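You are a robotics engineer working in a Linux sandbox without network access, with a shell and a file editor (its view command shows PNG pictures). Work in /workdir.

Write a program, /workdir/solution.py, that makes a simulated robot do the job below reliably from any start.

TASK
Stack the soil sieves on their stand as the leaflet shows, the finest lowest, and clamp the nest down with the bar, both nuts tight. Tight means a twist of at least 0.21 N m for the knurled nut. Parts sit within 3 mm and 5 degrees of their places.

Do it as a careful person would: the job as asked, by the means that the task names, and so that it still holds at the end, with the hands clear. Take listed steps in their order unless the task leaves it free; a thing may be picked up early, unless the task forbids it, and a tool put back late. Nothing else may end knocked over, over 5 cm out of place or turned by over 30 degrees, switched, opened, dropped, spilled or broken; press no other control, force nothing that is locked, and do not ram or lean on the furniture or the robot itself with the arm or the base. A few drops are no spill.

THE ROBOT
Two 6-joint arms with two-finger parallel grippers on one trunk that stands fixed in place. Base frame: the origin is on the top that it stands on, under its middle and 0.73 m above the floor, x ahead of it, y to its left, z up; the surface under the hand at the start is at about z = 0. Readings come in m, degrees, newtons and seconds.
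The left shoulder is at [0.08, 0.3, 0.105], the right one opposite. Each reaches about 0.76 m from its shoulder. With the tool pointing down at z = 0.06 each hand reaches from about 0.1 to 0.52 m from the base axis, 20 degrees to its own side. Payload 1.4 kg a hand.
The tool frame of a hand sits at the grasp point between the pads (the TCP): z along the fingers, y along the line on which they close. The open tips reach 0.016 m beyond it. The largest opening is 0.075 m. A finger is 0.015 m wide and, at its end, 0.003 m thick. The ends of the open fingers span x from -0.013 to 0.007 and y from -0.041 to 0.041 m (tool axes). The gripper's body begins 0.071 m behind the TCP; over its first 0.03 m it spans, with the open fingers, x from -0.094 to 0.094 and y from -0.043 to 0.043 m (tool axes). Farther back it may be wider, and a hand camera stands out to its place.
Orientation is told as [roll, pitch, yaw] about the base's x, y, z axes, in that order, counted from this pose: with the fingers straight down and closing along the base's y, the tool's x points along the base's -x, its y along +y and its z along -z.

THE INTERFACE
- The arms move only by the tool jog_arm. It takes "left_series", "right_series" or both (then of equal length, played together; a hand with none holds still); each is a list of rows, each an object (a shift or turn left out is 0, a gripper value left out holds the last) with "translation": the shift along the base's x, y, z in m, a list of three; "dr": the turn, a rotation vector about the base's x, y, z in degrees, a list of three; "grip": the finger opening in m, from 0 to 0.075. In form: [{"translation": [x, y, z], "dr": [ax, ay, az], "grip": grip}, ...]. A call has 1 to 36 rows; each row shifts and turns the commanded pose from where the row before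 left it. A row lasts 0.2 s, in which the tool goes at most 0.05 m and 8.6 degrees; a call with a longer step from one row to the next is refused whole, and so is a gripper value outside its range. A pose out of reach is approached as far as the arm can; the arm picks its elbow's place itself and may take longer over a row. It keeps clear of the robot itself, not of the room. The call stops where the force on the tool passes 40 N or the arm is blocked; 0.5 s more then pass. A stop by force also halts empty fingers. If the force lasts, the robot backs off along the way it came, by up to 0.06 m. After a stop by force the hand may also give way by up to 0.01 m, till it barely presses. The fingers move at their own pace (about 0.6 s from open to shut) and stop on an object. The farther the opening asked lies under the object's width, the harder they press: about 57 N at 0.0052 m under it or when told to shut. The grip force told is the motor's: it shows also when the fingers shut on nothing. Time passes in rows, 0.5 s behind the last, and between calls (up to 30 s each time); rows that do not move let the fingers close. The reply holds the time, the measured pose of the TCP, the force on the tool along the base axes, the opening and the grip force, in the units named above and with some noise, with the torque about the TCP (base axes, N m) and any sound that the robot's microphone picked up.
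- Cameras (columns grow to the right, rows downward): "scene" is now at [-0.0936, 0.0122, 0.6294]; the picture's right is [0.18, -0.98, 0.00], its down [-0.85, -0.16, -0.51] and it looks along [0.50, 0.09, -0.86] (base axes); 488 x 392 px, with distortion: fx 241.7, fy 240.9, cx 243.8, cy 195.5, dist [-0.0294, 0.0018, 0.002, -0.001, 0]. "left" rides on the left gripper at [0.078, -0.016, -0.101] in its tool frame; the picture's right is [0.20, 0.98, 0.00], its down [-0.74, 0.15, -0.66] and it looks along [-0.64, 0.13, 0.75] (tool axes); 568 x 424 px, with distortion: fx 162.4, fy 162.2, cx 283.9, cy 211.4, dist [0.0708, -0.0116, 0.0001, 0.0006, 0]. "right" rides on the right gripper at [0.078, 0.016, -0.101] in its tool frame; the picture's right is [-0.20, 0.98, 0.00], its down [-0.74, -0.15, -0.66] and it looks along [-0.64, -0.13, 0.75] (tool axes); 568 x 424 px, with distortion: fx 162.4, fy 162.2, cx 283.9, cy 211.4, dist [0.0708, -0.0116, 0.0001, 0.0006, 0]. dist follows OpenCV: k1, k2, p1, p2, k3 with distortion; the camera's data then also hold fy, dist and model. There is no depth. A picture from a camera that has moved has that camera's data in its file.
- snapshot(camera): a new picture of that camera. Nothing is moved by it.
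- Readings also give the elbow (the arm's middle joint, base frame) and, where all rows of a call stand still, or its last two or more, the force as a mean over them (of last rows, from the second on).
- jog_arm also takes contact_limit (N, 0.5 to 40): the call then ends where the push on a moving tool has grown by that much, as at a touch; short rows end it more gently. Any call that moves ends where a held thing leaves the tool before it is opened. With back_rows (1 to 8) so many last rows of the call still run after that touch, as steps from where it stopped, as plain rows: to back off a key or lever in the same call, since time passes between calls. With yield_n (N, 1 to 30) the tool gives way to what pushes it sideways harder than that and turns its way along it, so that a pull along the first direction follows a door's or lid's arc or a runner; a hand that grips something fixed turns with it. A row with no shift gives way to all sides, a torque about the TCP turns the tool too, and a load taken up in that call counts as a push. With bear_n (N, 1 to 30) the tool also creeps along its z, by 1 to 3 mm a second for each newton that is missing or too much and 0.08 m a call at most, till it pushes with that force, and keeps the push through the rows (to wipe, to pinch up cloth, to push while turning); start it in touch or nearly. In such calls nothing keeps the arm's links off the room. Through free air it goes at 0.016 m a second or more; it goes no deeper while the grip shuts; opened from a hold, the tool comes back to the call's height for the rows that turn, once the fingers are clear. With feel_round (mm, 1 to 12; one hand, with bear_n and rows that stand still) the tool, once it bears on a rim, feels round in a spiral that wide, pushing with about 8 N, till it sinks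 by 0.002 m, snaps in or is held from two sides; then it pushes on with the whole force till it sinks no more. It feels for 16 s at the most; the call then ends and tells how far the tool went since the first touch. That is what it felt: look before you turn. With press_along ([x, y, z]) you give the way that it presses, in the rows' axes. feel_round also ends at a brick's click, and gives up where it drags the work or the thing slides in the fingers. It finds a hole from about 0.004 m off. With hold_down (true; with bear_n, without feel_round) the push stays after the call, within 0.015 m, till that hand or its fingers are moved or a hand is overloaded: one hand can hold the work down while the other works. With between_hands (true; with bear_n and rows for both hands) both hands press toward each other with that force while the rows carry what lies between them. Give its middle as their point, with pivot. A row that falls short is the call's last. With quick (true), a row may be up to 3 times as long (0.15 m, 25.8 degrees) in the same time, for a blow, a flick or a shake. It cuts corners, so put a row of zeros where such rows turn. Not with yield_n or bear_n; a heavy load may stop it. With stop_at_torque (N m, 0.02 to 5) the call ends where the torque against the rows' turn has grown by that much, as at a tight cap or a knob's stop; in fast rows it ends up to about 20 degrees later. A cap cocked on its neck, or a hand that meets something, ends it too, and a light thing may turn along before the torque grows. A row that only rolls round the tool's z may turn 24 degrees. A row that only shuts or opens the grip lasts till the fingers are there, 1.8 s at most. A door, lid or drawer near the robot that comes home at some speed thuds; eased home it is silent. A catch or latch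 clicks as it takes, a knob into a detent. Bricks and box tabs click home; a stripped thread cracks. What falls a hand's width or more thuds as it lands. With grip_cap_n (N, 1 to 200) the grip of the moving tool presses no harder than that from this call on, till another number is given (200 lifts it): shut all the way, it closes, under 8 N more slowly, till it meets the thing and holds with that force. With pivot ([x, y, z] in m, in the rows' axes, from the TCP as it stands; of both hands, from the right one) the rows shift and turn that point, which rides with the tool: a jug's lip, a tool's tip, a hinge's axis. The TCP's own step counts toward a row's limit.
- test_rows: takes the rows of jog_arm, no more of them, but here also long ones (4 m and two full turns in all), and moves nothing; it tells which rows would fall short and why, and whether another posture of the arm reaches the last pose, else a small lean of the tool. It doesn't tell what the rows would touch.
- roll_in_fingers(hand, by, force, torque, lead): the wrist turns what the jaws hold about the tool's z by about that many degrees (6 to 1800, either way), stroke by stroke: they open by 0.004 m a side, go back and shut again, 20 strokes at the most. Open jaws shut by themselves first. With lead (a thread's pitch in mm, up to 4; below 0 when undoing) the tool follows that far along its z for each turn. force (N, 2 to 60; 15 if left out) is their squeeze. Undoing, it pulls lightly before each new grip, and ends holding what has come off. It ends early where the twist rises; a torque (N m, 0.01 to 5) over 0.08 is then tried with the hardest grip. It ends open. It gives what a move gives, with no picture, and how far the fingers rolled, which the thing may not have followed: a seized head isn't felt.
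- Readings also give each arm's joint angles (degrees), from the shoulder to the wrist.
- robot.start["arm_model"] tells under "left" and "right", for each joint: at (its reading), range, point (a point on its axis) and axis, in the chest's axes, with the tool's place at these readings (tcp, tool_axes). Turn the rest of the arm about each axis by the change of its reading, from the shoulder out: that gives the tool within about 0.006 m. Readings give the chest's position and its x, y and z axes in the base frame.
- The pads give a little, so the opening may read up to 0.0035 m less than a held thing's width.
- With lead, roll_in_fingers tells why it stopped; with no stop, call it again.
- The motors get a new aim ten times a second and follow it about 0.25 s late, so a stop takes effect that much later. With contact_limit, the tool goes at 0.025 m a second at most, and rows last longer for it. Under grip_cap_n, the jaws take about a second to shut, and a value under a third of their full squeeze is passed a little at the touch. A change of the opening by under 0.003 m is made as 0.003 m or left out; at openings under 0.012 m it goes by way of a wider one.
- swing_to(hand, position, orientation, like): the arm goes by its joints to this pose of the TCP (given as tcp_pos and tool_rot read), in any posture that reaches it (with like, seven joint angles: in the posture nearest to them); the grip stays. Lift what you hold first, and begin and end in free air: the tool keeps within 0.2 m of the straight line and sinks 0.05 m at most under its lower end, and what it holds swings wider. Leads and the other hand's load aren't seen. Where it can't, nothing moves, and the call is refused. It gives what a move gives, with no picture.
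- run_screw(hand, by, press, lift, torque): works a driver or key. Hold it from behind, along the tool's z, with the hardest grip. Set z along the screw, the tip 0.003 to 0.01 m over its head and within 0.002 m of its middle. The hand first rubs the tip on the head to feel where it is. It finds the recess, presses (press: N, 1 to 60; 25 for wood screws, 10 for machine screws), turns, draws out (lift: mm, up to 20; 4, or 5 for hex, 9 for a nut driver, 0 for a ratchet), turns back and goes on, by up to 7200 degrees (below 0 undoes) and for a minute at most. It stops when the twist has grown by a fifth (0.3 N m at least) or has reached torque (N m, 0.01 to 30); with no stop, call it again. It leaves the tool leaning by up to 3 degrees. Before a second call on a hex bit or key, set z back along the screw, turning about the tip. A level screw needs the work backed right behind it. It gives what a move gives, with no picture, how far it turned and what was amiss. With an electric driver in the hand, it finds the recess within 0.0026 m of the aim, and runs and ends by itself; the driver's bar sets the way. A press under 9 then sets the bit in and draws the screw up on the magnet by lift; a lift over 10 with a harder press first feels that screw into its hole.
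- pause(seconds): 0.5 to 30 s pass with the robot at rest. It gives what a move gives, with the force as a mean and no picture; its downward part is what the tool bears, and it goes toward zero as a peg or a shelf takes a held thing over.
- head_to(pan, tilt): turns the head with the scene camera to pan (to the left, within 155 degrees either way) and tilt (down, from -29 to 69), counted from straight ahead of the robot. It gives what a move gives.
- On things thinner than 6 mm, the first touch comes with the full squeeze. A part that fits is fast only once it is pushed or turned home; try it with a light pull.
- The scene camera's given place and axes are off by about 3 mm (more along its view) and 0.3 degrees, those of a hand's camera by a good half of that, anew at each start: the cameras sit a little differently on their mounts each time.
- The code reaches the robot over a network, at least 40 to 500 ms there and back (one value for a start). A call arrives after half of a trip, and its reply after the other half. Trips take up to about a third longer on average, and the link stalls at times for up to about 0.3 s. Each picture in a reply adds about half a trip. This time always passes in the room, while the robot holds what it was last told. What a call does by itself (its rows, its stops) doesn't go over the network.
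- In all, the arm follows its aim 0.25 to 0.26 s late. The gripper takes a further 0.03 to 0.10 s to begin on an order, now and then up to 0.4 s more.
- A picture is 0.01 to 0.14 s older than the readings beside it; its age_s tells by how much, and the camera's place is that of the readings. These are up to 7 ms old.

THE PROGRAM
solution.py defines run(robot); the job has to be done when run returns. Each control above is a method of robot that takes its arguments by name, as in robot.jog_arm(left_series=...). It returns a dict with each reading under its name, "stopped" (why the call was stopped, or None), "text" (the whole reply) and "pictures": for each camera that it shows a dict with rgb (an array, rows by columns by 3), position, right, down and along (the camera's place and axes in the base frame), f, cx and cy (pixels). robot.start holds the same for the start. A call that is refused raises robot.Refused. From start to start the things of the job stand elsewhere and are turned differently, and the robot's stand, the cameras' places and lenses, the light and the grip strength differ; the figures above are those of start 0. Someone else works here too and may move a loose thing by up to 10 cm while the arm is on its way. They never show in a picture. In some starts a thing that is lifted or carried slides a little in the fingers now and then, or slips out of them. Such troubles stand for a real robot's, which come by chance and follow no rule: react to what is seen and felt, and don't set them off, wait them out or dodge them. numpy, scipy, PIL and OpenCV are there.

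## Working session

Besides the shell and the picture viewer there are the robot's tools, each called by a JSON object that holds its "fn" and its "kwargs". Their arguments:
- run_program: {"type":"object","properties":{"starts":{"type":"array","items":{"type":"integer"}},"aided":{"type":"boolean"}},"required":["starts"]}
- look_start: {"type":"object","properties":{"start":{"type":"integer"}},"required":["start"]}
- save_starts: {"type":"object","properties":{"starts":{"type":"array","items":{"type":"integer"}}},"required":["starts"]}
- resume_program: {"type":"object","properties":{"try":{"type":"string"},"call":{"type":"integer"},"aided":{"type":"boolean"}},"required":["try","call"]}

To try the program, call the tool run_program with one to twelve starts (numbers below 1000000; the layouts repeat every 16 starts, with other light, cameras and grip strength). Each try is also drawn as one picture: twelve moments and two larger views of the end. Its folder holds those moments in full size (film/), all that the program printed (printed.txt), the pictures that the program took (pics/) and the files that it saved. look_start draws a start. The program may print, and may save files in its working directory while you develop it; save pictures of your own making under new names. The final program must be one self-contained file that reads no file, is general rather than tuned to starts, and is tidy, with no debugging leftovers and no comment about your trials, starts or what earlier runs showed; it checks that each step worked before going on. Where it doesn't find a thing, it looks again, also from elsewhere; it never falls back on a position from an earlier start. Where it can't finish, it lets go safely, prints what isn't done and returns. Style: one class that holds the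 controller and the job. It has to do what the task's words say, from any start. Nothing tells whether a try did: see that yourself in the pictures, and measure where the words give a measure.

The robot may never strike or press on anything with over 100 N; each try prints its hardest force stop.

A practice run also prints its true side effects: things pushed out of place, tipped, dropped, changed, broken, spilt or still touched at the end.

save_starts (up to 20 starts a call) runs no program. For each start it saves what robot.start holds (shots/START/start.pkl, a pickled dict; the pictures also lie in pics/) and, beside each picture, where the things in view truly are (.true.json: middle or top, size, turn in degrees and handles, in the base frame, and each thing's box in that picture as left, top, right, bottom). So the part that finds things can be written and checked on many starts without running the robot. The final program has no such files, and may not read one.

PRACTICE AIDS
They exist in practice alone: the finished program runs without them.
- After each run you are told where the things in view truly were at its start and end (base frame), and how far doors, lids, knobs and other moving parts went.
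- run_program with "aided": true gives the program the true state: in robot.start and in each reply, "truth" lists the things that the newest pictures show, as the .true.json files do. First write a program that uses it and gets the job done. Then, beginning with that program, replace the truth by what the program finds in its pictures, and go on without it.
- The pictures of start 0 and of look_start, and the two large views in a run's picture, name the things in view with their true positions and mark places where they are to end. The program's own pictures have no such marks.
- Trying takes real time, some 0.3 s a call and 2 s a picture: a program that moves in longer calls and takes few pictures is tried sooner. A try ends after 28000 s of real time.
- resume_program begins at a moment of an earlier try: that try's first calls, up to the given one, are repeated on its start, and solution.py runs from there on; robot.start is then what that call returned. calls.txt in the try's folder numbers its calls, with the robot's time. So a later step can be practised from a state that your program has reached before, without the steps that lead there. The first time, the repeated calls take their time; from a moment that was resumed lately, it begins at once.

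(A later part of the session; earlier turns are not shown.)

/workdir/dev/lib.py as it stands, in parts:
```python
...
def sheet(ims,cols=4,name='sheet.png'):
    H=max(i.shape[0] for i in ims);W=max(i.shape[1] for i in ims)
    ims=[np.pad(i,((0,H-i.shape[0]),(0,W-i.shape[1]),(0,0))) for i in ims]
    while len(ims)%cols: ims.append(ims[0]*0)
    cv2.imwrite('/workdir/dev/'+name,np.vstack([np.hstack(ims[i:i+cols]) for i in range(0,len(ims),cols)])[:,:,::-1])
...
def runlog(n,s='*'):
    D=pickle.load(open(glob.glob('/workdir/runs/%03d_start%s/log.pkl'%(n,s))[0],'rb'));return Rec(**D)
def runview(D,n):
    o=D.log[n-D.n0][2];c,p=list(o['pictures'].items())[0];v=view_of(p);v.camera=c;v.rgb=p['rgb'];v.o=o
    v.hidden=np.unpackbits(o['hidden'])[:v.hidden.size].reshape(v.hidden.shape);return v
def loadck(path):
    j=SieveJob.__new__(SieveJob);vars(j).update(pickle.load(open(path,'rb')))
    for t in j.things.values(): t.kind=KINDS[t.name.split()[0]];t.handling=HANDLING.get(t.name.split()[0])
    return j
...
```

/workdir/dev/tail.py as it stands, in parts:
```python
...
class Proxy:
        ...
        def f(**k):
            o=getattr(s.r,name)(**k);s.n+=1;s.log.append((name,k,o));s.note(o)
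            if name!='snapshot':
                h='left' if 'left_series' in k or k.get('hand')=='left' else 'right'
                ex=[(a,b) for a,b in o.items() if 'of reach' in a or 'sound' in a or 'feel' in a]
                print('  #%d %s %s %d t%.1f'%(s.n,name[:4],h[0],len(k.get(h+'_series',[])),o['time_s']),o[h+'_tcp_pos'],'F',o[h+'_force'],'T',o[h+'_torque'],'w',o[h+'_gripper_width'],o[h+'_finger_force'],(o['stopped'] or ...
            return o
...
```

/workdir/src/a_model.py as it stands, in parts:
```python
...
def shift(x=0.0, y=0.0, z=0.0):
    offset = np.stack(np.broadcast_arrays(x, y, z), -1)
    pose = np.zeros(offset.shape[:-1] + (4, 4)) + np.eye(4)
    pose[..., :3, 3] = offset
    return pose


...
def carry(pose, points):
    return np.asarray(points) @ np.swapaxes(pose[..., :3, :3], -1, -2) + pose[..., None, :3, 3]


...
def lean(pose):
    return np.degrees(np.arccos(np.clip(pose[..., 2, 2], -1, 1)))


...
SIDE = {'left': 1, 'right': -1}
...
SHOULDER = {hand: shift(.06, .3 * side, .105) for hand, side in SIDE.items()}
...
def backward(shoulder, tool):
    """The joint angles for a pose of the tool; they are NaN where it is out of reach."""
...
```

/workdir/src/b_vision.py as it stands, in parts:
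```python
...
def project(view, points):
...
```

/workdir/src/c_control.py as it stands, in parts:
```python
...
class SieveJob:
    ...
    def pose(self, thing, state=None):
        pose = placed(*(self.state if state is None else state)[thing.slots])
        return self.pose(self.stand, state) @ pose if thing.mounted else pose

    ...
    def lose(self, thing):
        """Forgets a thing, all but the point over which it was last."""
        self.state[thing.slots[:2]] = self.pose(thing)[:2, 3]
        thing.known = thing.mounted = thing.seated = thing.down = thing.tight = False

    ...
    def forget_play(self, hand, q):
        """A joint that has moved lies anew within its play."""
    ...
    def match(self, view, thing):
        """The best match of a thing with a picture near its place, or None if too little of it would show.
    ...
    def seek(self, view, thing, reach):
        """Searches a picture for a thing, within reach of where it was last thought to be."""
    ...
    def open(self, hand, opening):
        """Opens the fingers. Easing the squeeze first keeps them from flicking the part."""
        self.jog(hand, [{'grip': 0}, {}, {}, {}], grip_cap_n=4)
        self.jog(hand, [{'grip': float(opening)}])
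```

```bash
cd /workdir; cat > dev/t2.py <<'EOF'
# replays seeks for a fallen nut in the pictures of a try
exec(open('/workdir/dev/lib.py').read())
import re
s,after,most=sys.argv[1],int(sys.argv[2]),int(sys.argv[3]);d='/workdir/runs/039_start%s/'%s;D=runlog(39,s);k=0;ck=None
for l in open(d+'out.txt'):
    if m:=re.match(r'== MARK failed (\d+)',l): ck=int(m[1])
    if (m:=re.match(r'  seek @(\d+) (nut \d) (\w+)',l)) and int(m[1])>after and ck:
        n=int(m[1]);v=runview(D,n)
        if v.camera=='scene': continue
        j=loadck(d+'ck_%d.pkl'%ck);j.now=v.o['last'];v.q=backward(SHOULDER[v.camera],v.pose@inv(j.mounts[v.camera]));j.loads=dict.fromkeys(SIDE)
        j.forget_play(v.camera,v.q);t=j.things[m[2]];j.lose(t);t.fallen=True
        T=[(a['centre'],a['tilt']) for a in v.o['truth'] if 'nut' in a['name']]
        eye=j.eye(v);p=eye[:3,3]-eye[:3,2]*eye[2,3]/min(eye[2,2],-.3);j.state[t.slots[:2]]=p[:2]
        t0=time.time();ok=j.seek(v,t,.2)
        print(s,n,'was',m[3],'now',ok,((j.pose(t)@shift(z=.01))[:3,3].round(3),round(lean(j.pose(t)))) if ok else '','truth',T,'%.0fs'%(time.time()-t0),flush=True)
        k+=1
        if k>=most: break
EOF
export OMP_NUM_THREADS=1; (python3 dev/t2.py 100 330 9 > /tmp/a.txt 2>&1;python3 dev/t2.py 103 400 8 >> /tmp/a.txt 2>&1) & python3 dev/t2.py 108 260 16 > /tmp/b.txt 2>&1; wait; cat /tmp/a.txt /tmp/b.txt
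```

```text
100 341 was False now True (array([ 0.348, -0.197,  0.013]), 40) truth [([0.289, -0.466, 0.01], 0), ([0.344, -0.204, 0.013], 39)] 25s
100 343 was False now False  truth [([0.289, -0.466, 0.01], 0), ([0.344, -0.204, 0.013], 39)] 22s
100 346 was False now False  truth [([0.289, -0.466, 0.01], 0), ([0.344, -0.204, 0.013], 39)] 24s
100 357 was False now True (array([ 0.349, -0.198,  0.013]), 38) truth [([0.289, -0.466, 0.01], 0), ([0.344, -0.204, 0.013], 39)] 36s
100 360 was False now False  truth [([0.289, -0.466, 0.01], 0), ([0.344, -0.204, 0.013], 39)] 8s
100 365 was False now True (array([ 0.348, -0.197,  0.013]), 40) truth [([0.289, -0.466, 0.01], 0), ([0.344, -0.204, 0.013], 39)] 26s
100 367 was False now False  truth [([0.289, -0.466, 0.01], 0), ([0.344, -0.204, 0.013], 39)] 17s
100 370 was False now False  truth [([0.289, -0.466, 0.01], 0), ([0.344, -0.204, 0.013], 39)] 3s
100 372 was True now False  truth [([0.289, -0.466, 0.01], 0), ([0.344, -0.204, 0.013], 39)] 10s
103 415 was False now False  truth [([0.36, 0.205, 0.013], 39), ([0.607, -0.157, 0.01], 0)] 17s
103 426 was False now False  truth [([0.607, -0.157, 0.01], 0)] 18s
103 431 was False now False  truth [([0.607, -0.157, 0.01], 0)] 11s
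103 433 was False now False  truth [([0.36, 0.205, 0.013], 39), ([0.607, -0.157, 0.01], 0)] 14s
103 435 was False now False  truth [([0.607, -0.157, 0.01], 0)] 16s
103 437 was True now False  truth [([0.607, -0.157, 0.01], 0)] 10s
103 439 was False now False  truth [([0.607, -0.157, 0.01], 0)] 12s
103 441 was True now False  truth [([0.607, -0.157, 0.01], 0)] 13s
108 262 was False now False  truth [([0.428, 0.052, 0.031], 38), ([0.505, -0.373, 0.01], 0)] 15s
108 276 was False now False  truth [([0.505, -0.373, 0.01], 0)] 29s
108 278 was False now False  truth [([0.428, 0.052, 0.031], 38), ([0.505, -0.373, 0.01], 0)] 16s
108 280 was False now False  truth [([0.505, -0.373, 0.01], 0)] 11s
108 291 was False now False  truth [([0.505, -0.373, 0.01], 0)] 14s
108 293 was False now False  truth [([0.505, -0.373, 0.01], 0)] 15s
108 295 was False now False  truth [([0.505, -0.373, 0.01], 0)] 13s
108 300 was False now False  truth [([0.505, -0.373, 0.01], 0)] 10s
108 302 was False now False  truth [([0.505, -0.373, 0.01], 0)] 16s
108 304 was True now True (array([0.424, 0.055, 0.031]), 40) truth [([0.428, 0.052, 0.031], 38), ([0.505, -0.373, 0.01], 0)] 12s
108 307 was False now False  truth [([0.428, 0.052, 0.031], 38), ([0.505, -0.373, 0.01], 0)] 18s
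108 310 was False now True (array([ 0.274, -0.037,  0.015]), 27) truth [([0.428, 0.052, 0.031], 38), ([0.505, -0.373, 0.01], 0)] 31s
108 312 was False now False  truth [([0.428, 0.052, 0.031], 38), ([0.505, -0.373, 0.01], 0)] 23s
108 314 was False now True (array([ 0.57 , -0.328,  0.014]), 36) truth [([0.428, 0.052, 0.031], 38), ([0.505, -0.373, 0.01], 0)] 9s
108 316 was True now False  truth [([0.428, 0.052, 0.031], 38), ([0.505, -0.373, 0.01], 0)] 17s
108 318 was False now False  truth [([0.428, 0.052, 0.031], 38), ([0.505, -0.373, 0.01], 0)] 16s
```

```bash
cd /workdir; cat > dev/t3.py <<'EOF'
exec(open('/workdir/dev/lib.py').read())
ims=[]
for s,ck,n,p in (('108',287,310,(.274,-.037,.015)),('108',287,314,(.57,-.328,.014)),('100',330,343,(.348,-.197,.013)),('103',400,415,(.36,.205,.013))):
    D=runlog(39,s);f=sorted(glob.glob('/workdir/runs/039_start%s/ck_*.pkl'%s),key=lambda f:int(f.split('_')[-1][:-4]));f=[x for x in f if int(x.split('_')[-1][:-4])<n][-1]
    j=loadck(f);v=runview(D,n);v.q=backward(SHOULDER[v.camera],v.pose@inv(j.mounts[v.camera]))
    uv=project(v,carry(inv(j.eye(v)),[p]))[0];im=v.rgb.copy();cv2.circle(im,tuple(uv.round().astype(int).tolist()),22,(255,0,255),1);ims.append(im)
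sheet(ims,2)
EOF
python3 dev/t3.py && echo ok
```

```text
ok
```

View /workdir/dev/sheet.png

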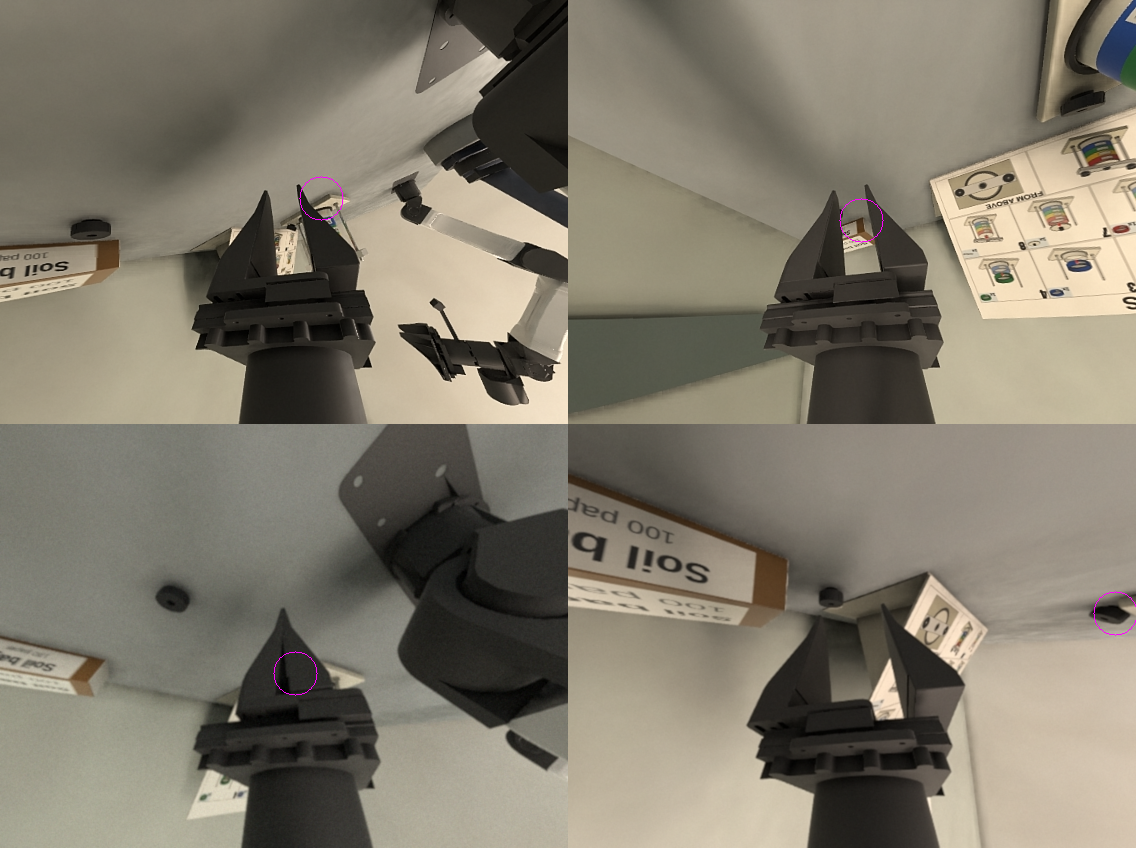

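```bash
cd /workdir && ls && wc -l src/*.py && cat dev/mk.sh && cat dev/s1.py && ls runs | tail -20
```

```text
__pycache__
dev
pics
runs
shots
solution.py
src
start0
  355 src/a_model.py
  299 src/b_vision.py
  538 src/c_control.py
  470 src/d_job.py
    4 src/e_run.py
 1666 total
#!/bin/bash
# usage: mk.sh  (final)  |  mk.sh script.py (development build)
cd /workdir
if [ -n "$1" ]; then cat src/[a-d]_*.py dev/tail.py $1 > solution.py; else cat src/[a-e]_*.py > solution.py; fi
python3 -m py_compile solution.py && wc -l solution.py
def script(j,p):
    j.__init__(p);j.work()
038_start52
038_start53
038_start54
038_start55
038_start56
038_start57
038_start58
038_start61
039_start100
039_start101
039_start102
039_start103
039_start104
039_start105
039_start106
039_start107
039_start108
039_start109
039_start110
039_start111
```

```bash
cd /workdir && cat src/a_model.py
```

```text
"""Stacks the soil sieves on their stand and clamps the nest with the bar and the two nuts.

Things are found by matching drawings of them with the pictures. Each sighting feeds a Kalman filter
that holds the places of the things and the errors of the arms' readings. Lengths are in metres and
angles in degrees; a pose is a 4 x 4 matrix, and most helpers also take whole stacks of poses.
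"""
from collections import Counter
from contextlib import suppress
from itertools import product
from types import SimpleNamespace as Rec

import cv2
import numpy as np
from numpy.linalg import inv, norm
from scipy.sparse.csgraph import dijkstra
from scipy.spatial.transform import Rotation

# ---------------------------------------------------------------------------------------- geometry

X, Y, Z = range(3)


def shift(x=0.0, y=0.0, z=0.0):
    offset = np.stack(np.broadcast_arrays(x, y, z), -1)
    pose = np.zeros(offset.shape[:-1] + (4, 4)) + np.eye(4)
    pose[..., :3, 3] = offset
    return pose


def turn(axis, degrees):
    angle, i, j = np.radians(degrees), (axis + 1) % 3, (axis + 2) % 3
    pose = np.zeros(np.shape(angle) + (4, 4)) + np.eye(4)
    pose[..., i, i] = pose[..., j, j] = np.cos(angle)
    pose[..., j, i], pose[..., i, j] = np.sin(angle), -np.sin(angle)
    return pose


def frame(position, rotation):
    pose = shift(*position)
    pose[:3, :3] = rotation.as_matrix()
    return pose


def placed(x, y, z, yaw, roll, pitch):
    return shift(x, y, z) @ turn(Z, yaw) @ turn(X, roll) @ turn(Y, pitch)


def carry(pose, points):
    return np.asarray(points) @ np.swapaxes(pose[..., :3, :3], -1, -2) + pose[..., None, :3, 3]


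def gap(pose, origin):
    """The shift and the rotation vector (in radians) that lead from origin to pose."""
    return np.r_[pose[:3, 3] - origin[:3, 3], Rotation.from_matrix(pose[:3, :3] @ origin[:3, :3].T).as_rotvec()]


def stepped(pose, step):
    """The pose after a step as gap tells it."""
    return frame(pose[:3, 3] + step[:3], Rotation.from_rotvec(step[3:]) * Rotation.from_matrix(pose[:3, :3]))


def between(start, end, count):
    return np.array([stepped(start, gap(end, start) * share) for share in np.linspace(0, 1, count + 1)])


def spread(metres, degrees):
    """The covariance of a pose that is uncertain by so much."""
    return np.diag([metres ** 2] * 3 + [np.radians(degrees) ** 2] * 3)


def heading(pose):
    return np.degrees(np.arctan2(pose[..., 1, 0], pose[..., 0, 0]))


def lean(pose):
    return np.degrees(np.arccos(np.clip(pose[..., 2, 2], -1, 1)))


# ----------------------------------------------------------------------------------------- the arms

SIDE = {'left': 1, 'right': -1}
OTHER = {'left': 'right', 'right': 'left'}
SHOULDER = {hand: shift(.06, .3 * side, .105) for hand, side in SIDE.items()}
LOWEST = np.array([-148, -88, 2, -88, -88, -118])
HIGHEST = np.array([148, 118, 175, 88, 88, 118])
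DOWN = turn(Y, 180)
WRIST_TO_TCP = shift(.044, 0, .1663)


def links(shoulder, q):
    """The poses of upper arm, forearm, wrist and tool at the joint angles q."""
    upper = shoulder @ turn(Z, q[..., 0]) @ shift(x=.02) @ turn(Y, q[..., 1])
    fore = upper @ shift(z=.264) @ turn(Y, q[..., 2] - 90)
    wrist = fore @ shift(.245, 0, .06) @ turn(Y, q[..., 3] - 90)
    return upper, fore, wrist, wrist @ shift(z=-.074) @ turn(X, q[..., 4]) @ turn(Z, q[..., 5]) @ DOWN @ WRIST_TO_TCP


def forward(shoulder, q):
    return links(shoulder, q)[-1]


def backward(shoulder, tool):
    """The joint angles for a pose of the tool; they are NaN where it is out of reach."""
    tool = inv(shoulder) @ tool
    x, y, z = np.moveaxis((tool @ inv(WRIST_TO_TCP))[..., :3, 3], -1, 0)
    yaw = np.arctan2(y, x)
    wrist = turn(Z, -np.degrees(yaw)) @ tool @ DOWN
    pitch = np.arctan2(wrist[..., 0, 2], wrist[..., 2, 2])
    out, up = np.hypot(x, y) - .02 + .074 * np.sin(pitch), z + .074 * np.cos(pitch)
    span, upper, fore = np.hypot(out, up), .264, np.hypot(.245, .06)
    with np.errstate(invalid='ignore'):
        lift = np.arctan2(out, up) - np.arccos((upper ** 2 + span ** 2 - fore ** 2) / (2 * upper * span))
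        bend = np.arccos((span ** 2 - upper ** 2 - fore ** 2) / (2 * upper * fore)) + np.arctan2(.06, .245)
    swing, roll = np.arcsin(np.clip(-wrist[..., 1, 2], -1, 1)), np.arctan2(wrist[..., 1, 0], wrist[..., 1, 1])
    return np.degrees(np.stack([yaw, lift, bend, pitch - lift - bend + np.pi, swing, roll], -1))


def leeway(q):
    """How far the joints stay from their limits and from the stretched arm."""
    return np.nan_to_num(np.minimum(np.minimum(q - LOWEST, HIGHEST - q).min(-1), q[..., 2] - 22), nan=-99)


def weight_on(q):
    """The relative torque that gravity puts on each joint."""
    upper, fore, wrist = np.moveaxis(np.radians(np.cumsum(q[..., 1:4], -1) - [0, 104, 180]), -1, 0)
    swing = np.radians(q[..., 4])
    hand = -np.sin(wrist) * (.3 + .7 * np.cos(swing))
    return np.stack([0 * hand, np.sin(upper) + .7 * np.cos(fore) + .3 * hand, np.cos(fore) + .4 * hand, hand,
                     -np.sin(swing) * np.cos(wrist), 0 * hand], -1)


def pointing(azimuth, tilt):
    """The tool leaning so that its fingers point towards azimuth; they close along a level line."""
    return turn(Z, azimuth) @ turn(Y, -np.asarray(tilt)) @ DOWN


def tilt_of(tool):
    return np.degrees(np.arctan2(-tool[2, 0], -tool[2, 2]))


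def beads(*strings):
    """Spheres (x, y, z, radius), from strings of them given by the first, the last and their number."""
    return np.vstack([np.linspace(*string) for string in strings])


ARM_SPHERES = (beads(((0, 0, .03, .036), (0, 0, .264, .05), 5)),
               beads(((.04, 0, .06, .045), (.245, 0, .06, .045), 5)),
               beads(((.02, 0, -.04, .035), (.075, 0, -.074, .035), 2),
                     ((-.015, 0, -.074, .03), (.04, 0, -.074, .035), 2)))
HAND_SPHERES = beads(*[((-.002, y, z, .013), (-.085, y, z, .013), 6) for y in (-.029, 0, .029) for z in (-.061, -.077)],
                     ((-.044, 0, -.105, .032), (-.044, 0, -.17, .035), 3),
                     ((-.01, 0, -.12, .015), (.06, 0, -.115, .015), 4))
FINGER_SPHERES = beads(((.004, .001, .009, .004), (.001, .011, -.04, .011), 6),
                       ((-.004, .001, .012, .004), (-.024, .003, -.017, .006), 4),
                       ((-.016, .007, -.03, .009), (-.05, .01, -.045, .011), 3),
                       ((-.038, .006, -.03, .007), (-.084, .011, -.055, .011), 4))
# Cuts across a finger: the z of each, the finger's thickness there, and the x of its two edges.
FINGER_SECTIONS = ((.012, .003, .008, -.004), (.016, .003, -.002, -.005), (-.015, .0075, .009, -.028),
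                   (-.056, .026, .009, -.095), (-.07, .026, .01, -.097))


def hand_spheres(hand, opening):
    """The fingers' spheres and those of the rest of the hand, in the tool's frame."""
    finger, camera = FINGER_SPHERES + [0, opening / 2, 0, 0], [.088, -.018 * SIDE[hand], -.11, .023]
    return np.vstack([finger, finger * [1, -1, 1, 1]]), np.vstack([HAND_SPHERES, camera])


def arm_spheres(shoulder, q):
    return np.concatenate([placed_spheres(*pair) for pair in zip(links(shoulder, q), ARM_SPHERES)], -2)


def placed_spheres(pose, spheres):
    centres = carry(pose, spheres[:, :3])
    return np.concatenate([centres, np.broadcast_to(spheres[:, 3:], centres.shape[:-1] + (1,))], -1)


# --------------------------------------------------------------------------------------- the things

PLATE_TOP, ROD_OFFSET, ROD_TOP = .018, .078, .191
RIM_RADIUS, SPIGOT, BAR_HEIGHT, NUT_HEIGHT = .05, .007, .016, .02
SPIGOT_PROFILE = [(.0443, 0), (.0443, SPIGOT), (RIM_RADIUS, SPIGOT)]
SIEVES = ('blue', 'green', 'yellow', 'red')  # from the finest up, as on the leaflet
LEANING = [(height, yaw, 0, pitch) for height, pitch in ((.026, 35), (.04, 60)) for yaw in range(0, 360, 30)]

# Red, green and blue as they look where the table is 140, 140, 140; the fourth number marks bare metal.
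TABLE, BLACK, STEEL, MESH = np.array([(140, 140, 140, 0), (50, 50, 50, 0), (158, 158, 153, 1), (140, 135, 128, 0)])
PLATE, WHITE, PAPER, CARD = np.array([(197, 189, 178, 0), (215, 208, 200, 0), (250, 246, 245, 0), (125, 95, 65, 0)])
PAINT = dict(zip(SIEVES, np.array([(50, 76, 145, 0), (48, 110, 66, 0), (196, 165, 45, 0), (175, 56, 50, 0)])))


def lathe(profile, colours, x=0.0):
    """The faces of a round body with a profile of (radius, height) corners."""
    return [('wall' if a[0] == b[0] else 'disc', (x, 0.0), a, b, colour)
            for a, b, colour in zip(profile, profile[1:], colours)]


def shelter(radius, height):
    """The space under a round body, which lies in its shadow."""
    return [('shadow', (0.0, 0.0), (radius, height), (0, height), None)]


def block(low, high, colour):
    return [('box', (0.0, 0.0), low, high, colour)]


def raised(faces, x, y, z):
    """The same faces at another place."""
    return [(kind, xy, tuple(np.add(a, (x, y, z))), tuple(np.add(b, (x, y, z))), colour) if kind == 'box' else
            (kind, (xy[0] + x, xy[1] + y), (a[0], a[1] + z), (b[0], b[1] + z), colour)
            for kind, xy, a, b, colour in faces]


def post(radius, bottom, top, x=0.0):
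    """A solid cylinder, as its pose and its half sizes."""
    return shift(x, 0, (bottom + top) / 2), np.array([radius, (top - bottom) / 2])


def slab(low, high):
    """A solid box, as its pose and its half sizes."""
    return shift(*np.add(low, high) / 2), np.subtract(high, low) / 2


def model(faces, solids, yaws=(0,), pitch=0, fallen=(), blur=.25):
    """A kind of thing: the faces that it shows, the solids that it fills, the ways in which it rests on the table as
    (z, yaw, roll, pitch), as it belongs and after a fall, and by how many pixels its drawing may be off."""
    return Rec(faces=faces, solids=solids, size=solids[0][1].max(),
               upright=[(0, yaw, 0, pitch) for yaw in yaws], fallen=list(fallen), blur=blur)


def stand_model():
    faces = block((-.1, -.0678, .0013), (.1, .0678, .017), PLATE)
    faces += lathe([(.0527, PLATE_TOP), (.0527, .025), (.0575, .025), (.0575, PLATE_TOP)], [BLACK * 1.2] * 3)
    solids = [slab((-.1, -.068, 0), (.1, .068, PLATE_TOP)), post(.057, 0, .025)]
    for x in (-ROD_OFFSET, ROD_OFFSET):
        faces += lathe([(.004, .022), (.004, ROD_TOP), (0, ROD_TOP)], [STEEL] * 2, x)
        solids.append(post(.004, 0, ROD_TOP, x))
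    return model(faces, solids, range(0, 180, 12))


def pan_model():
    profile = [(RIM_RADIUS, .0012), (RIM_RADIUS, .03), (.0475, .03), (.0475, .0045), (0, .0045)]
    faces = lathe(profile, [.92 * WHITE, WHITE, 1.05 * WHITE, .84 * WHITE])
    return model(faces, [post(RIM_RADIUS, 0, .03)], fallen=[(.03, 0, 0, 180), *LEANING])


def sieve_model(paint):
    profile = SPIGOT_PROFILE + [(RIM_RADIUS, .035), (.0474, .035), (.0474, .0102), (.0432, .0102), (0, .0102)]
    faces = lathe(profile, [paint, paint, paint, 1.15 * paint, paint, .62 * paint, MESH]) + shelter(.0499, SPIGOT)
    return model(faces, [post(RIM_RADIUS, 0, .035)], fallen=[(.035, 0, 0, 180), *LEANING])


def lid_model():
    profile = SPIGOT_PROFILE + [(RIM_RADIUS, .0108), (.0106, .0108), (.0106, .0327), (0, .0327)]
    faces = lathe(profile, [WHITE, WHITE, .9 * WHITE, WHITE, BLACK, BLACK]) + shelter(.0499, SPIGOT)
    return model(faces, [post(RIM_RADIUS, 0, .011), post(.0105, .011, .033)], fallen=LEANING)


def bar_model():
    faces = block((-.096, -.019, .0004), (.096, .019, .0156), STEEL)
    for x, radius, colour in ((0, .0125, STEEL * .5), (-ROD_OFFSET, .0049, BLACK), (ROD_OFFSET, .0049, BLACK)):
        faces += lathe([(radius, BAR_HEIGHT + 1e-5), (0, BAR_HEIGHT + 1e-5)], [colour], x)
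    return model(faces, [slab((-.096, -.019, 0), (.096, .019, BAR_HEIGHT))], range(0, 180, 6))


def nut_model():
    profile = [(.0087, 0), (.0087, .0065), (.0162, .0065), (.0162, NUT_HEIGHT), (.0042, NUT_HEIGHT), (0, NUT_HEIGHT)]
    faces = lathe(profile, [.9 * BLACK] * 4 + [.2 * BLACK])
    faces += lathe([(.0087, 0), (.0044, 0), (0, 0)], [.9 * BLACK, .2 * BLACK])
    fallen = [(NUT_HEIGHT, 0, 0, 180)]
    fallen += [(height, yaw, 0, pitch) for height, pitch in ((.0162, 90), (.0055, 39)) for yaw in range(0, 360, 24)]
    return model(faces, [post(.016, .0065, NUT_HEIGHT), post(.0087, 0, .0065)], fallen=fallen)


def leaflet_model():
    prop = turn(Y, -30) @ shift(.16, 0, .12), np.array([.03, .21, .12])
    solids = [slab((-.003, -.21, 0), (.003, .21, .306)), prop]
    return model(block((0, -.21, 0), (.002, .21, .305), PAPER), solids, (-6, 0, 6), 30, blur=3)


def packet_model():
    faces = block((-.055, -.08, 0), (.055, .06, .05), WHITE) + block((-.055, .06, 0), (.055, .08, .05), CARD)
    return model(faces, [slab((-.055, -.08, 0), (.055, .08, .05))], range(0, 360, 20), blur=3)


KINDS = dict({name: sieve_model(paint) for name, paint in PAINT.items()}, stand=stand_model(), pan=pan_model(),
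             lid=lid_model(), bar=bar_model(), nut=nut_model(), leaflet=leaflet_model(), packet=packet_model())

# For each part: where the TCP grips it (off its middle, above its foot), the fingers' opening before and in the
# grip, the height of its seat on the stand, and how far it sinks into that seat.
HANDLING = {name: Rec(aside=.0488, height=.031, opening=.026, width=.003, seat=PLATE_TOP + level, depth=SPIGOT)
            for name, level in zip(SIEVES, (.023, .051, .079, .107))}
HANDLING.update(pan=Rec(aside=.0488, height=.027, opening=.026, width=.003, seat=PLATE_TOP, depth=.0085),
                lid=Rec(aside=0, height=.0295, opening=.044, width=.0208, seat=PLATE_TOP + .135, depth=SPIGOT),
                bar=Rec(aside=0, height=.0185, opening=.064, width=.0377, seat=PLATE_TOP + .146, depth=.027),
                nut=Rec(aside=0, height=.0195, opening=.05, width=.0304, seat=ROD_TOP - .004, depth=.004))
LID_TOP, BAR_TOP, PITCH = HANDLING['bar'].seat, HANDLING['bar'].seat + BAR_HEIGHT, .00125

# Grips for a nut that has fallen over, and those of them that can set it from its side onto its foot.
ALL_ROUND_A_NUT = [shift(z=.013 if abs(tilt - 180) > 55 else .006) @ pointing(0, tilt) @ shift(.0015, 0, -.007)
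                   for tilt in range(60, 320, 4)]
UPENDING = [grip for grip in ALL_ROUND_A_NUT if round(tilt_of(grip)) in (-44, 64)]

# The room round the upper arm, in its own frame, that the robot keeps free of the fingers and of the rest of the hand.
NO_FINGERS, NO_HAND = post(.06, -.06, .264), post(.037, -.035, .264)

# The table, the wall behind it, the camera's mast and the bases of the arms.
BENCH_WIDTH = 1.3
TABLE_TOP = slab((-1, -1, -.1), (1, 1, 0))
FIXTURES = [slab((.745, -1, 0), (1, 1, 1)), post(.06, 0, .06), (turn(Y, -12) @ shift(z=.35), np.array([.045, .35]))]
FIXTURES += [(shift(*shoulder[:2, 3]) @ pose, size) for shoulder in SHOULDER.values()
             for pose, size in (slab((-.035, -.1, 0), (.035, .1, .01)), post(.05, 0, .1))]


def righting(grip, may_lie):
    """How to pitch a held part about the line on which the fingers close to put it down: the turn that brings it
    to its rest, and the lean that it is left with, because the hand can tilt only so far over the table."""
    tilt = tilt_of(grip)
    for rest in (0, -90 * np.sign(tilt)):
        left = np.clip(tilt + rest, -26, 46) - tilt - rest
        if abs(left) < 25 or not may_lie:
            break
    return rest, left


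def resting(kind, grip, pitch):
    """The pose in which a part touches the table when pitched about the line on which the fingers close."""
    pose = frame((0, 0, 0), Rotation.from_rotvec(-pitch * grip[:3, 1], degrees=True))
    return shift(z=-carry(pose, cover(kind.solids)[:, :3])[:, 2].min()) @ pose


def distance(spheres, solids):
    """The least distance between spheres and solids, which are cylinders or boxes with their half sizes."""
    least = np.full(spheres.shape[:-2], 1.0)
    for pose, size in solids:
        local = abs((spheres[..., :3] - pose[:3, 3]) @ pose[:3, :3])
        if len(size) == 2:
            local = np.stack([np.hypot(local[..., 0], local[..., 1]), local[..., 2]], -1)
        excess = local - size
        signed = norm(np.maximum(excess, 0), axis=-1) + np.minimum(excess.max(-1), 0)
        least = np.minimum(least, (signed - spheres[..., 3]).min(-1))
    return least


def cover(solids):
    """Small spheres over the top and the bottom of solids."""
    spheres = []
    for pose, size in solids:
        half = size[[0, -2]]
        points = np.array(list(product(*[np.linspace(-h, h, int(h / .009) + 2) for h in half], (-size[-1], size[-1]))))
        if len(size) == 2:
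            points[:, :2] *= (abs(points[:, :2]).max(1) / np.maximum(norm(points[:, :2], axis=1), 1e-9))[:, None]
        spheres.append(np.c_[carry(pose, points), np.zeros(len(points))])
    return np.vstack(spheres)
```

```bash
cd /workdir && cat src/b_vision.py
```

```text
# ------------------------------------------------------------------------------------------- vision

def view_of(picture):
    rgb = picture['rgb'].astype(np.float32)
    axes = Rotation.from_matrix(np.array([picture['right'], picture['down'], picture['along']]).T)
    return Rec(pose=frame(picture['position'], axes), dist=np.array(picture['dist'], float),
               lens=np.array([[picture['f'], 0, picture['cx']], [0, picture['fy'], picture['cy']], [0, 0, 1]]),
               fine=cv2.GaussianBlur(rgb, (0, 0), .6), soft=cv2.GaussianBlur(rgb, (0, 0), 1.3),
               hidden=np.zeros(rgb.shape[:2], np.uint8))


def project(view, points):
    depth = np.maximum(points[..., 2], 1e-3)
    x, y = points[..., 0] / depth, points[..., 1] / depth
    r = np.minimum(x * x + y * y, 5)
    k1, k2, p1, p2, k3 = view.dist
    return np.stack([view.lens[0, 0] * (x * k + 2 * p1 * x * y + p2 * (r + 2 * x * x)) + view.lens[0, 2],
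                     view.lens[1, 1] * (y * k + p1 * (r + 2 * y * y) + 2 * p2 * x * y) + view.lens[1, 2]], -1)


def rays(view, pixels):
    flat = cv2.undistortPointsIter(pixels.reshape(-1, 1, 2), view.lens, view.dist, None, None, (3, 20, 1e-9))[:, 0]
    return np.c_[flat, np.ones(len(flat))]


def sample(image, pixels):
    pixels = pixels.astype(np.float32)
    return cv2.remap(image, pixels[..., 0], pixels[..., 1], cv2.INTER_LINEAR, borderMode=cv2.BORDER_REPLICATE)


def in_sight(view, points):
    """Which of these points lie in the picture and not behind the robot."""
    pixels, size = project(view, points), np.array(view.hidden.shape[::-1])
    column, row = np.moveaxis(np.clip(pixels, 0, size - 1).astype(int), -1, 0)
    return (pixels > 3).all(-1) & (pixels < size - 4).all(-1) & (points[..., 2] > .01) & (view.hidden[row, column] == 0)


def hide(view, corners):
    """Marks the part of the picture that a convex piece of the robot covers."""
    outline = cv2.convexHull(np.clip(project(view, corners), -4000, 4000).round().astype(np.int32))
    cv2.fillConvexPoly(view.hidden, outline, 1)
    cv2.polylines(view.hidden, [outline], True, 1, 7)


def cast(bodies, directions):
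    """For rays from the camera: how far they go, and the colour, the face and whether it is bare metal."""
    count = len(directions)
    seen = Rec(depth=np.full(count, 9.), colour=np.zeros((count, 3)) + TABLE[:3],
               face=np.full(count, -1), metal=np.zeros(count, bool))

    def hit(depth, valid, colour, shade, face):
        valid = valid & (depth > 0) & (depth < seen.depth)
        if valid.any():
            seen.depth[valid], seen.face[valid], seen.metal[valid] = depth[valid], face, colour[3] > 0
            seen.colour[valid] = shade * colour[:3]

    number, shadows = 0, []
    with np.errstate(all='ignore'):
        for faces, pose in bodies:
            eye, way = inv(pose)[:3, 3], directions @ pose[:3, :3]
            level = (way[:, :2] ** 2).sum(1)
            for kind, xy, a, b, colour in faces:
                number += 3
                off = eye[:2] - xy
                if kind == 'disc':
                    depth = (a[1] - eye[2]) / way[:, 2]
                    radius = np.hypot(*(off + depth[:, None] * way[:, :2]).T)
                    hit(depth, (radius - a[0]) * (radius - b[0]) <= 0, colour, 1, number)
                elif kind == 'wall':
                    along = way[:, :2] @ off
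                    root = np.sqrt(along ** 2 - level * (off @ off - a[0] ** 2))
                    for side, depth in enumerate([(-along - root) / level, (root - along) / level]):
                        height = eye[2] + depth * way[:, 2]
                        hit(depth, (height - a[1]) * (height - b[1]) <= 0, colour, (.85, .7)[side], number + side)
                elif kind == 'shadow':
                    shadows.append((eye - (*xy, a[1]), way, a[0]))
                else:
                    low, high = (a - eye) / way, (b - eye) / way
                    entries = np.minimum(low, high)
                    depth = entries.max(1)
                    inside = depth < np.maximum(low, high).min(1)
                    for axis, shade in enumerate((.78, .78, 1)):
                        hit(depth, inside & (entries[:, axis] == depth), colour, shade, number + axis)
    shaded = np.zeros(count, bool)
    for eye, way, radius in shadows:
        x, y, z = (eye + seen.depth[:, None] * way).T
        shaded |= (np.hypot(x, y) < radius) & (z < 1e-4) & (z > -.06)
    seen.colour[shaded] *= .35
    return seen


def edge_points(faces, eye, pitch):
    """Points on the edges and silhouettes of faces, about pitch radians apart, and the edges' directions."""
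    points, ways, circles = [], [], set()

    def count(length, place, least):
        return int(np.clip(length / (pitch * norm(place - eye)), least, 120))

    def line(a, b):
        a, b = np.array(a, float), np.array(b, float)
        n = count(norm(b - a), (a + b) / 2, 1)
        points.append(a + (np.arange(n)[:, None] + .5) / n * (b - a))
        ways.append(np.tile((b - a) / norm(b - a), (n, 1)))

    for kind, xy, a, b, _ in faces:
        if kind == 'box':
            for corner, axis in product(product(*zip(a, b)), range(3)):
                if corner[axis] == a[axis]:
                    line(corner, np.where(np.arange(3) == axis, b, corner))
            continue
        for radius, height in (a, b):
            if kind != 'shadow' and radius > 0 and (xy, radius, height) not in circles:
                circles.add((xy, radius, height))
                t = np.linspace(0, 2 * np.pi, count(2 * np.pi * radius, np.array([*xy, height]), 10), endpoint=False)
                points.append(np.c_[radius * np.cos(t), radius * np.sin(t), 0 * t] + [*xy, height])
                ways.append(np.c_[-np.sin(t), np.cos(t), 0 * t])
        if kind == 'wall':
            off = eye[:2] - xy
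            for t in np.arctan2(off[1], off[0]) + np.arccos(min(1, a[0] / norm(off))) * np.array([-1, 1]):
                foot = xy + a[0] * np.array([np.cos(t), np.sin(t)])
                line([*foot, a[1]], [*foot, b[1]])
    return np.vstack(points), np.vstack(ways)


def outline(view, faces, pose, others, spacing=3):
    """The edges that the picture should show of a thing, each with the change of colour across it."""
    points, ways = edge_points(faces, inv(pose)[:3, 3], spacing / view.lens[0, 0])
    shown = in_sight(view, carry(pose, points))
    if shown.sum() < 8:
        return None
    points, ways = points[shown], ways[shown]
    places = carry(pose, points)
    pixels, ranges = project(view, places), norm(places, axis=1)
    normals = (project(view, carry(pose, points + 1e-4 * ways)) - pixels) @ [[0, 1], [-1, 0]]
    normals /= np.maximum(norm(normals, axis=1), 1e-12)[:, None]
    beside = rays(view, np.vstack([pixels + .6 * normals, pixels - .6 * normals]))
    seen = cast([(faces, pose), *others], np.vstack([places / ranges[:, None], beside]))
    on, ahead, behind = np.arange(3 * len(points)).reshape(3, -1)
    change = seen.colour[ahead] - seen.colour[behind]
    chroma = change - change.mean(1, keepdims=True)
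    coloured = norm(chroma, axis=1) > 45
    metal = (seen.metal[ahead] | seen.metal[behind]) & (norm(change, axis=1) < 120) & ~coloured
    uncovered = seen.depth[on] > ranges - .0006
    keep = uncovered & (seen.face[ahead] != seen.face[behind]) & (metal | (norm(change, axis=1) > 20))
    if keep.sum() < 8:
        return None
    change[coloured], change[metal] = (chroma + .5 * (change - chroma))[coloured], 23
    contrast = norm(change[keep], axis=1)
    return Rec(points=points[keep], pixels=pixels[keep], normals=normals[keep], metal=metal[keep],
               change=change[keep] / contrast[:, None], weight=np.clip(contrast / 80, .3, 1))


def nearest_edges(view, edges, reach):
    """How many pixels off each expected edge the picture has one, and how sure that is."""
    offsets = np.arange(-reach - 1, reach + 1.01, .25)
    colours = sample(view.fine, edges.pixels[:, None] + offsets[:, None] * edges.normals[:, None])
    profile = (colours * edges.change[:, None]).sum(2)
    slope, offsets = profile[:, 4:] - profile[:, :-4], offsets[3:-3]
    slope = np.where(edges.metal[:, None], abs(slope), slope)
    before, here, after = slope[:, :-2], slope[:, 1:-1], slope[:, 2:]
    merit = ((here >= after) & (here > before)) * np.clip(here, 0, 30) * np.exp(-.5 * (offsets / (.6 * reach)) ** 2)
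    best = np.arange(len(merit)), merit.argmax(1)
    offset = offsets[best[1]] + .125 * (before - after)[best] / np.minimum((before - 2 * here + after)[best], -1e-6)
    sure = np.clip((here[best] - 3) / 12, 0, 1) * (merit[best] > 0)
    return np.where(sure > 0, offset, 0), sure


def refine(view, faces, pose, guess, covariance, others):
    """Draws a pose onto the nearest edges of the picture."""
    prior = inv(covariance)
    for reach in (3, 2, 1.5):
        edges = outline(view, faces, pose, others)
        if edges is None:
            return None
        offset, sure = nearest_edges(view, edges, reach)
        goal = edges.pixels + offset[:, None] * edges.normals
        for _ in range(4):
            places = carry(pose, edges.points)
            pixels = project(view, places)
            miss = ((goal - pixels) * edges.normals).sum(1)
            slope = ((project(view, places + 1e-5 * np.eye(3)[:, None]) - pixels) * edges.normals).sum(2).T / 1e-5
            slope = np.c_[slope, np.cross(places - pose[:3, 3], slope)]
            weight = 2 * sure * edges.weight / (1 + (miss / (.3 * reach)) ** 2)
            information = slope.T @ (slope * weight[:, None])
            pull = slope.T @ (weight * miss) - prior @ gap(pose, guess)
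            pose = stepped(pose, np.linalg.solve(information + prior, pull))
    tolerance = 1 + .0003 * view.lens[0, 0] / norm(places, axis=1)
    return Rec(pose=pose, information=information, evidence=edges.weight.sum(),
               surprise=gap(pose, guess) @ prior @ gap(pose, guess),
               score=np.average(sure * np.exp(-(miss / tolerance) ** 2), weights=edges.weight))


def fit(view, faces, guess, covariance, others=()):
    """The pose before the camera in which the faces best match the picture, or None if they are out of sight."""
    edges = outline(view, faces, guess, others, 5)
    if edges is None:
        return None
    random, root = np.random.default_rng(0), np.linalg.cholesky(covariance)
    few = random.permutation(len(edges.points))[:160]
    arms, across, weight = edges.points[few] @ guess[:3, :3].T, 1.5 * edges.normals[few], edges.weight[few]

    def merit(draws):
        steps = draws @ root.T
        turned = arms @ Rotation.from_rotvec(steps[:, 3:]).as_matrix().transpose(0, 2, 1)
        pixels = project(view, turned + (guess[:3, 3] + steps[:, :3])[:, None])
        slope = ((sample(view.soft, pixels + across) - sample(view.soft, pixels - across)) * edges.change[few]).sum(2)
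        slope = np.where(edges.metal[few], .6 * abs(slope), slope)
        return np.tanh(slope / (40 * weight)) @ weight / weight.sum() - .003 * (draws ** 2).sum(1)

    draws = np.vstack([np.zeros(6), 1.1 * random.normal(size=(1200, 6))])
    draws = draws[np.argsort(-merit(draws))[:20]]
    for scale in (.5, .35, .25, .18, .12, .08, .05):
        nearby = draws[:, None] + scale * random.normal(size=(len(draws), 25, 6)) * (np.arange(25) > 0)[:, None]
        draws = nearby[np.arange(len(draws)), merit(nearby.reshape(-1, 6)).reshape(len(draws), -1).argmax(1)]
    fits = [refine(view, faces, stepped(guess, root @ draw), guess, covariance, others)
            for draw in (np.zeros(6), *draws[np.argsort(-merit(draws))[[0, 3]]])]
    return max(filter(None, fits), key=lambda found: found.score - .003 * found.surprise, default=None)


def paint_on(view, pose, others):
    """The name of the paint that the wall of a sieve at this pose has in the picture."""
    wall = carry(pose @ turn(Z, np.arange(0, 360, 4)), [(.0487, 0, .024)])[:, 0]
    colours = sample(view.fine, project(view, wall)[None])[0] / np.median(view.fine[::8, ::8], (0, 1))
    tint = (colours - colours.mean(1, keepdims=True))[in_sight(view, wall) & (cast(others, wall).depth > 1)].sum(0)
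    return max(SIEVES, key=lambda name: tint @ PAINT[name][:3] / PAINT[name][:3].std())


CELL = .003
GRID = np.stack(np.meshgrid(np.arange(-.05, .85, CELL), np.arange(-.95, .95, CELL), 0, indexing='ij'), -1)[:, :, 0]
VIVID = 2.5 * np.eye(3) - .5


def top_view(view, eye, known):
    """The picture laid onto the table top, as its difference from the bare table, with the known things left out."""
    points = carry(inv(eye), GRID)
    image, valid = sample(view.fine, project(view, points)), in_sight(view, points) & (GRID[..., 0] < .74)
    coarse = points[1::3, 1::3]
    taken = (cast(known, coarse.reshape(-1, 3)).face >= 0).reshape(coarse.shape[:2]).astype(np.uint8)
    valid &= cv2.resize(cv2.dilate(taken, np.ones((2, 2))), valid.shape[::-1]) == 0
    small, usable = image[::4, ::4], (valid & (abs(GRID[..., 1]) < .7))[::4, ::4]
    if usable.sum() < 30:
        return Rec(image=0 * image, valid=0 * valid)
    table = overall = np.median(small[usable], 0) + 1
    for tolerance, blur in ((.15, 12), (.1, 8), (.07, 6)):
        bare = (usable * np.exp(-((small / table - 1) ** 2).mean(2) / tolerance ** 2)).astype(np.float32)[..., None]
        table = ((cv2.GaussianBlur(small * bare, (0, 0), blur) + 1e-3 * overall)
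                 / (cv2.GaussianBlur(bare, (0, 0), blur)[..., None] + 1e-3))
    return Rec(image=(image / cv2.resize(table, valid.shape[::-1]) - 1) @ VIVID * valid[..., None], valid=valid)


def likeness(image, valid, drawing, body):
    """How well a drawing of a body agrees with each place of an image, in colour and in pattern."""
    def correlate(a, b):
        return cv2.matchTemplate(a, b, cv2.TM_CCORR)

    mask = cv2.dilate(body, cv2.getStructuringElement(cv2.MORPH_ELLIPSE, (9, 9)))
    drawing = cv2.GaussianBlur(drawing.astype(np.float32), (0, 0), .8) * mask[..., None]
    energy, relief = (drawing ** 2).sum(2), drawing - mask[..., None] * drawing.sum((0, 1)) / (mask.sum() + 1)
    there = correlate((image ** 2).sum(2), mask)
    level = sum(correlate(image[..., channel], mask) ** 2 for channel in range(3)) / (mask.sum() + 1)
    variance = np.maximum(there - level, 0) + .02 * energy.sum() + 1e-6
    colour = 2 * correlate(image, drawing) / (there + .7 * correlate(valid, energy) + .3 * energy.sum() + 1e-6)
    pattern = correlate(image, relief) / np.sqrt(variance * ((relief ** 2).sum() + 1e-6))
    return (2 * np.maximum(colour, pattern) + pattern) / 3


def spot(top, eye, kind, rests, low, high):
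    """The places between the corners low and high that look like a thing in one of its rests, each with its merit."""
    size = max(norm(pose[:2, 3]) + norm(size[:-1]) for pose, size in kind.solids)
    half = int(size / CELL) + 14
    tile = int(np.clip(eye[2, 3] * .2 / CELL, 10, 40)) * (1 if len(rests) == 1 else 2)
    pad = half + tile
    image = cv2.copyMakeBorder(top.image.astype(np.float32), *[pad] * 4, cv2.BORDER_CONSTANT)
    valid = np.pad(top.valid, pad).astype(np.float32)
    window = GRID[:2 * half + 1, :2 * half + 1] - GRID[half, half]
    first, last = ((np.clip([low, high], (0, -.75), (.72, .75)) - GRID[0, 0, :2]) / CELL).astype(int)
    found = []
    for i, j in product(range(first[0], last[0], tile), range(first[1], last[1], tile)):
        area = np.s_[i + tile:i + 2 * pad, j + tile:j + 2 * pad]
        if (image[area] ** 2).sum() < 1:
            continue
        middle = GRID[0, 0] + CELL * np.array([i + tile // 2, j + tile // 2, 0])
        directions = carry(inv(eye), window + middle).reshape(-1, 3)
        for rest in rests:
            seen = cast([(kind.faces, inv(eye) @ placed(*middle[:2], *rest))], directions)
            body = (seen.face >= 0).reshape(window.shape[:2]).astype(np.float32)
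            shadow = .3 * cv2.GaussianBlur(body, (0, 0), 3) * (1 - body)
            drawing = (seen.colour.reshape(window.shape) / TABLE[:3] - 1) @ VIVID - shadow[..., None]
            merit = likeness(image[area], valid[area], drawing, body)
            for _ in range(2):
                cell = np.unravel_index(merit.argmax(), merit.shape)
                found.append((merit[cell], *(GRID[0, 0, :2] + CELL * np.add((i, j), cell)), *rest))
                cv2.circle(merit, (int(cell[1]), int(cell[0])), 12, 0, -1)
    best = []
    for merit, *place in sorted(found, reverse=True):
        if merit > .42 and all(norm(np.subtract(place[:2], other[:2])) > .03 for _, other in best):
            best.append((merit, place))
    return best
```

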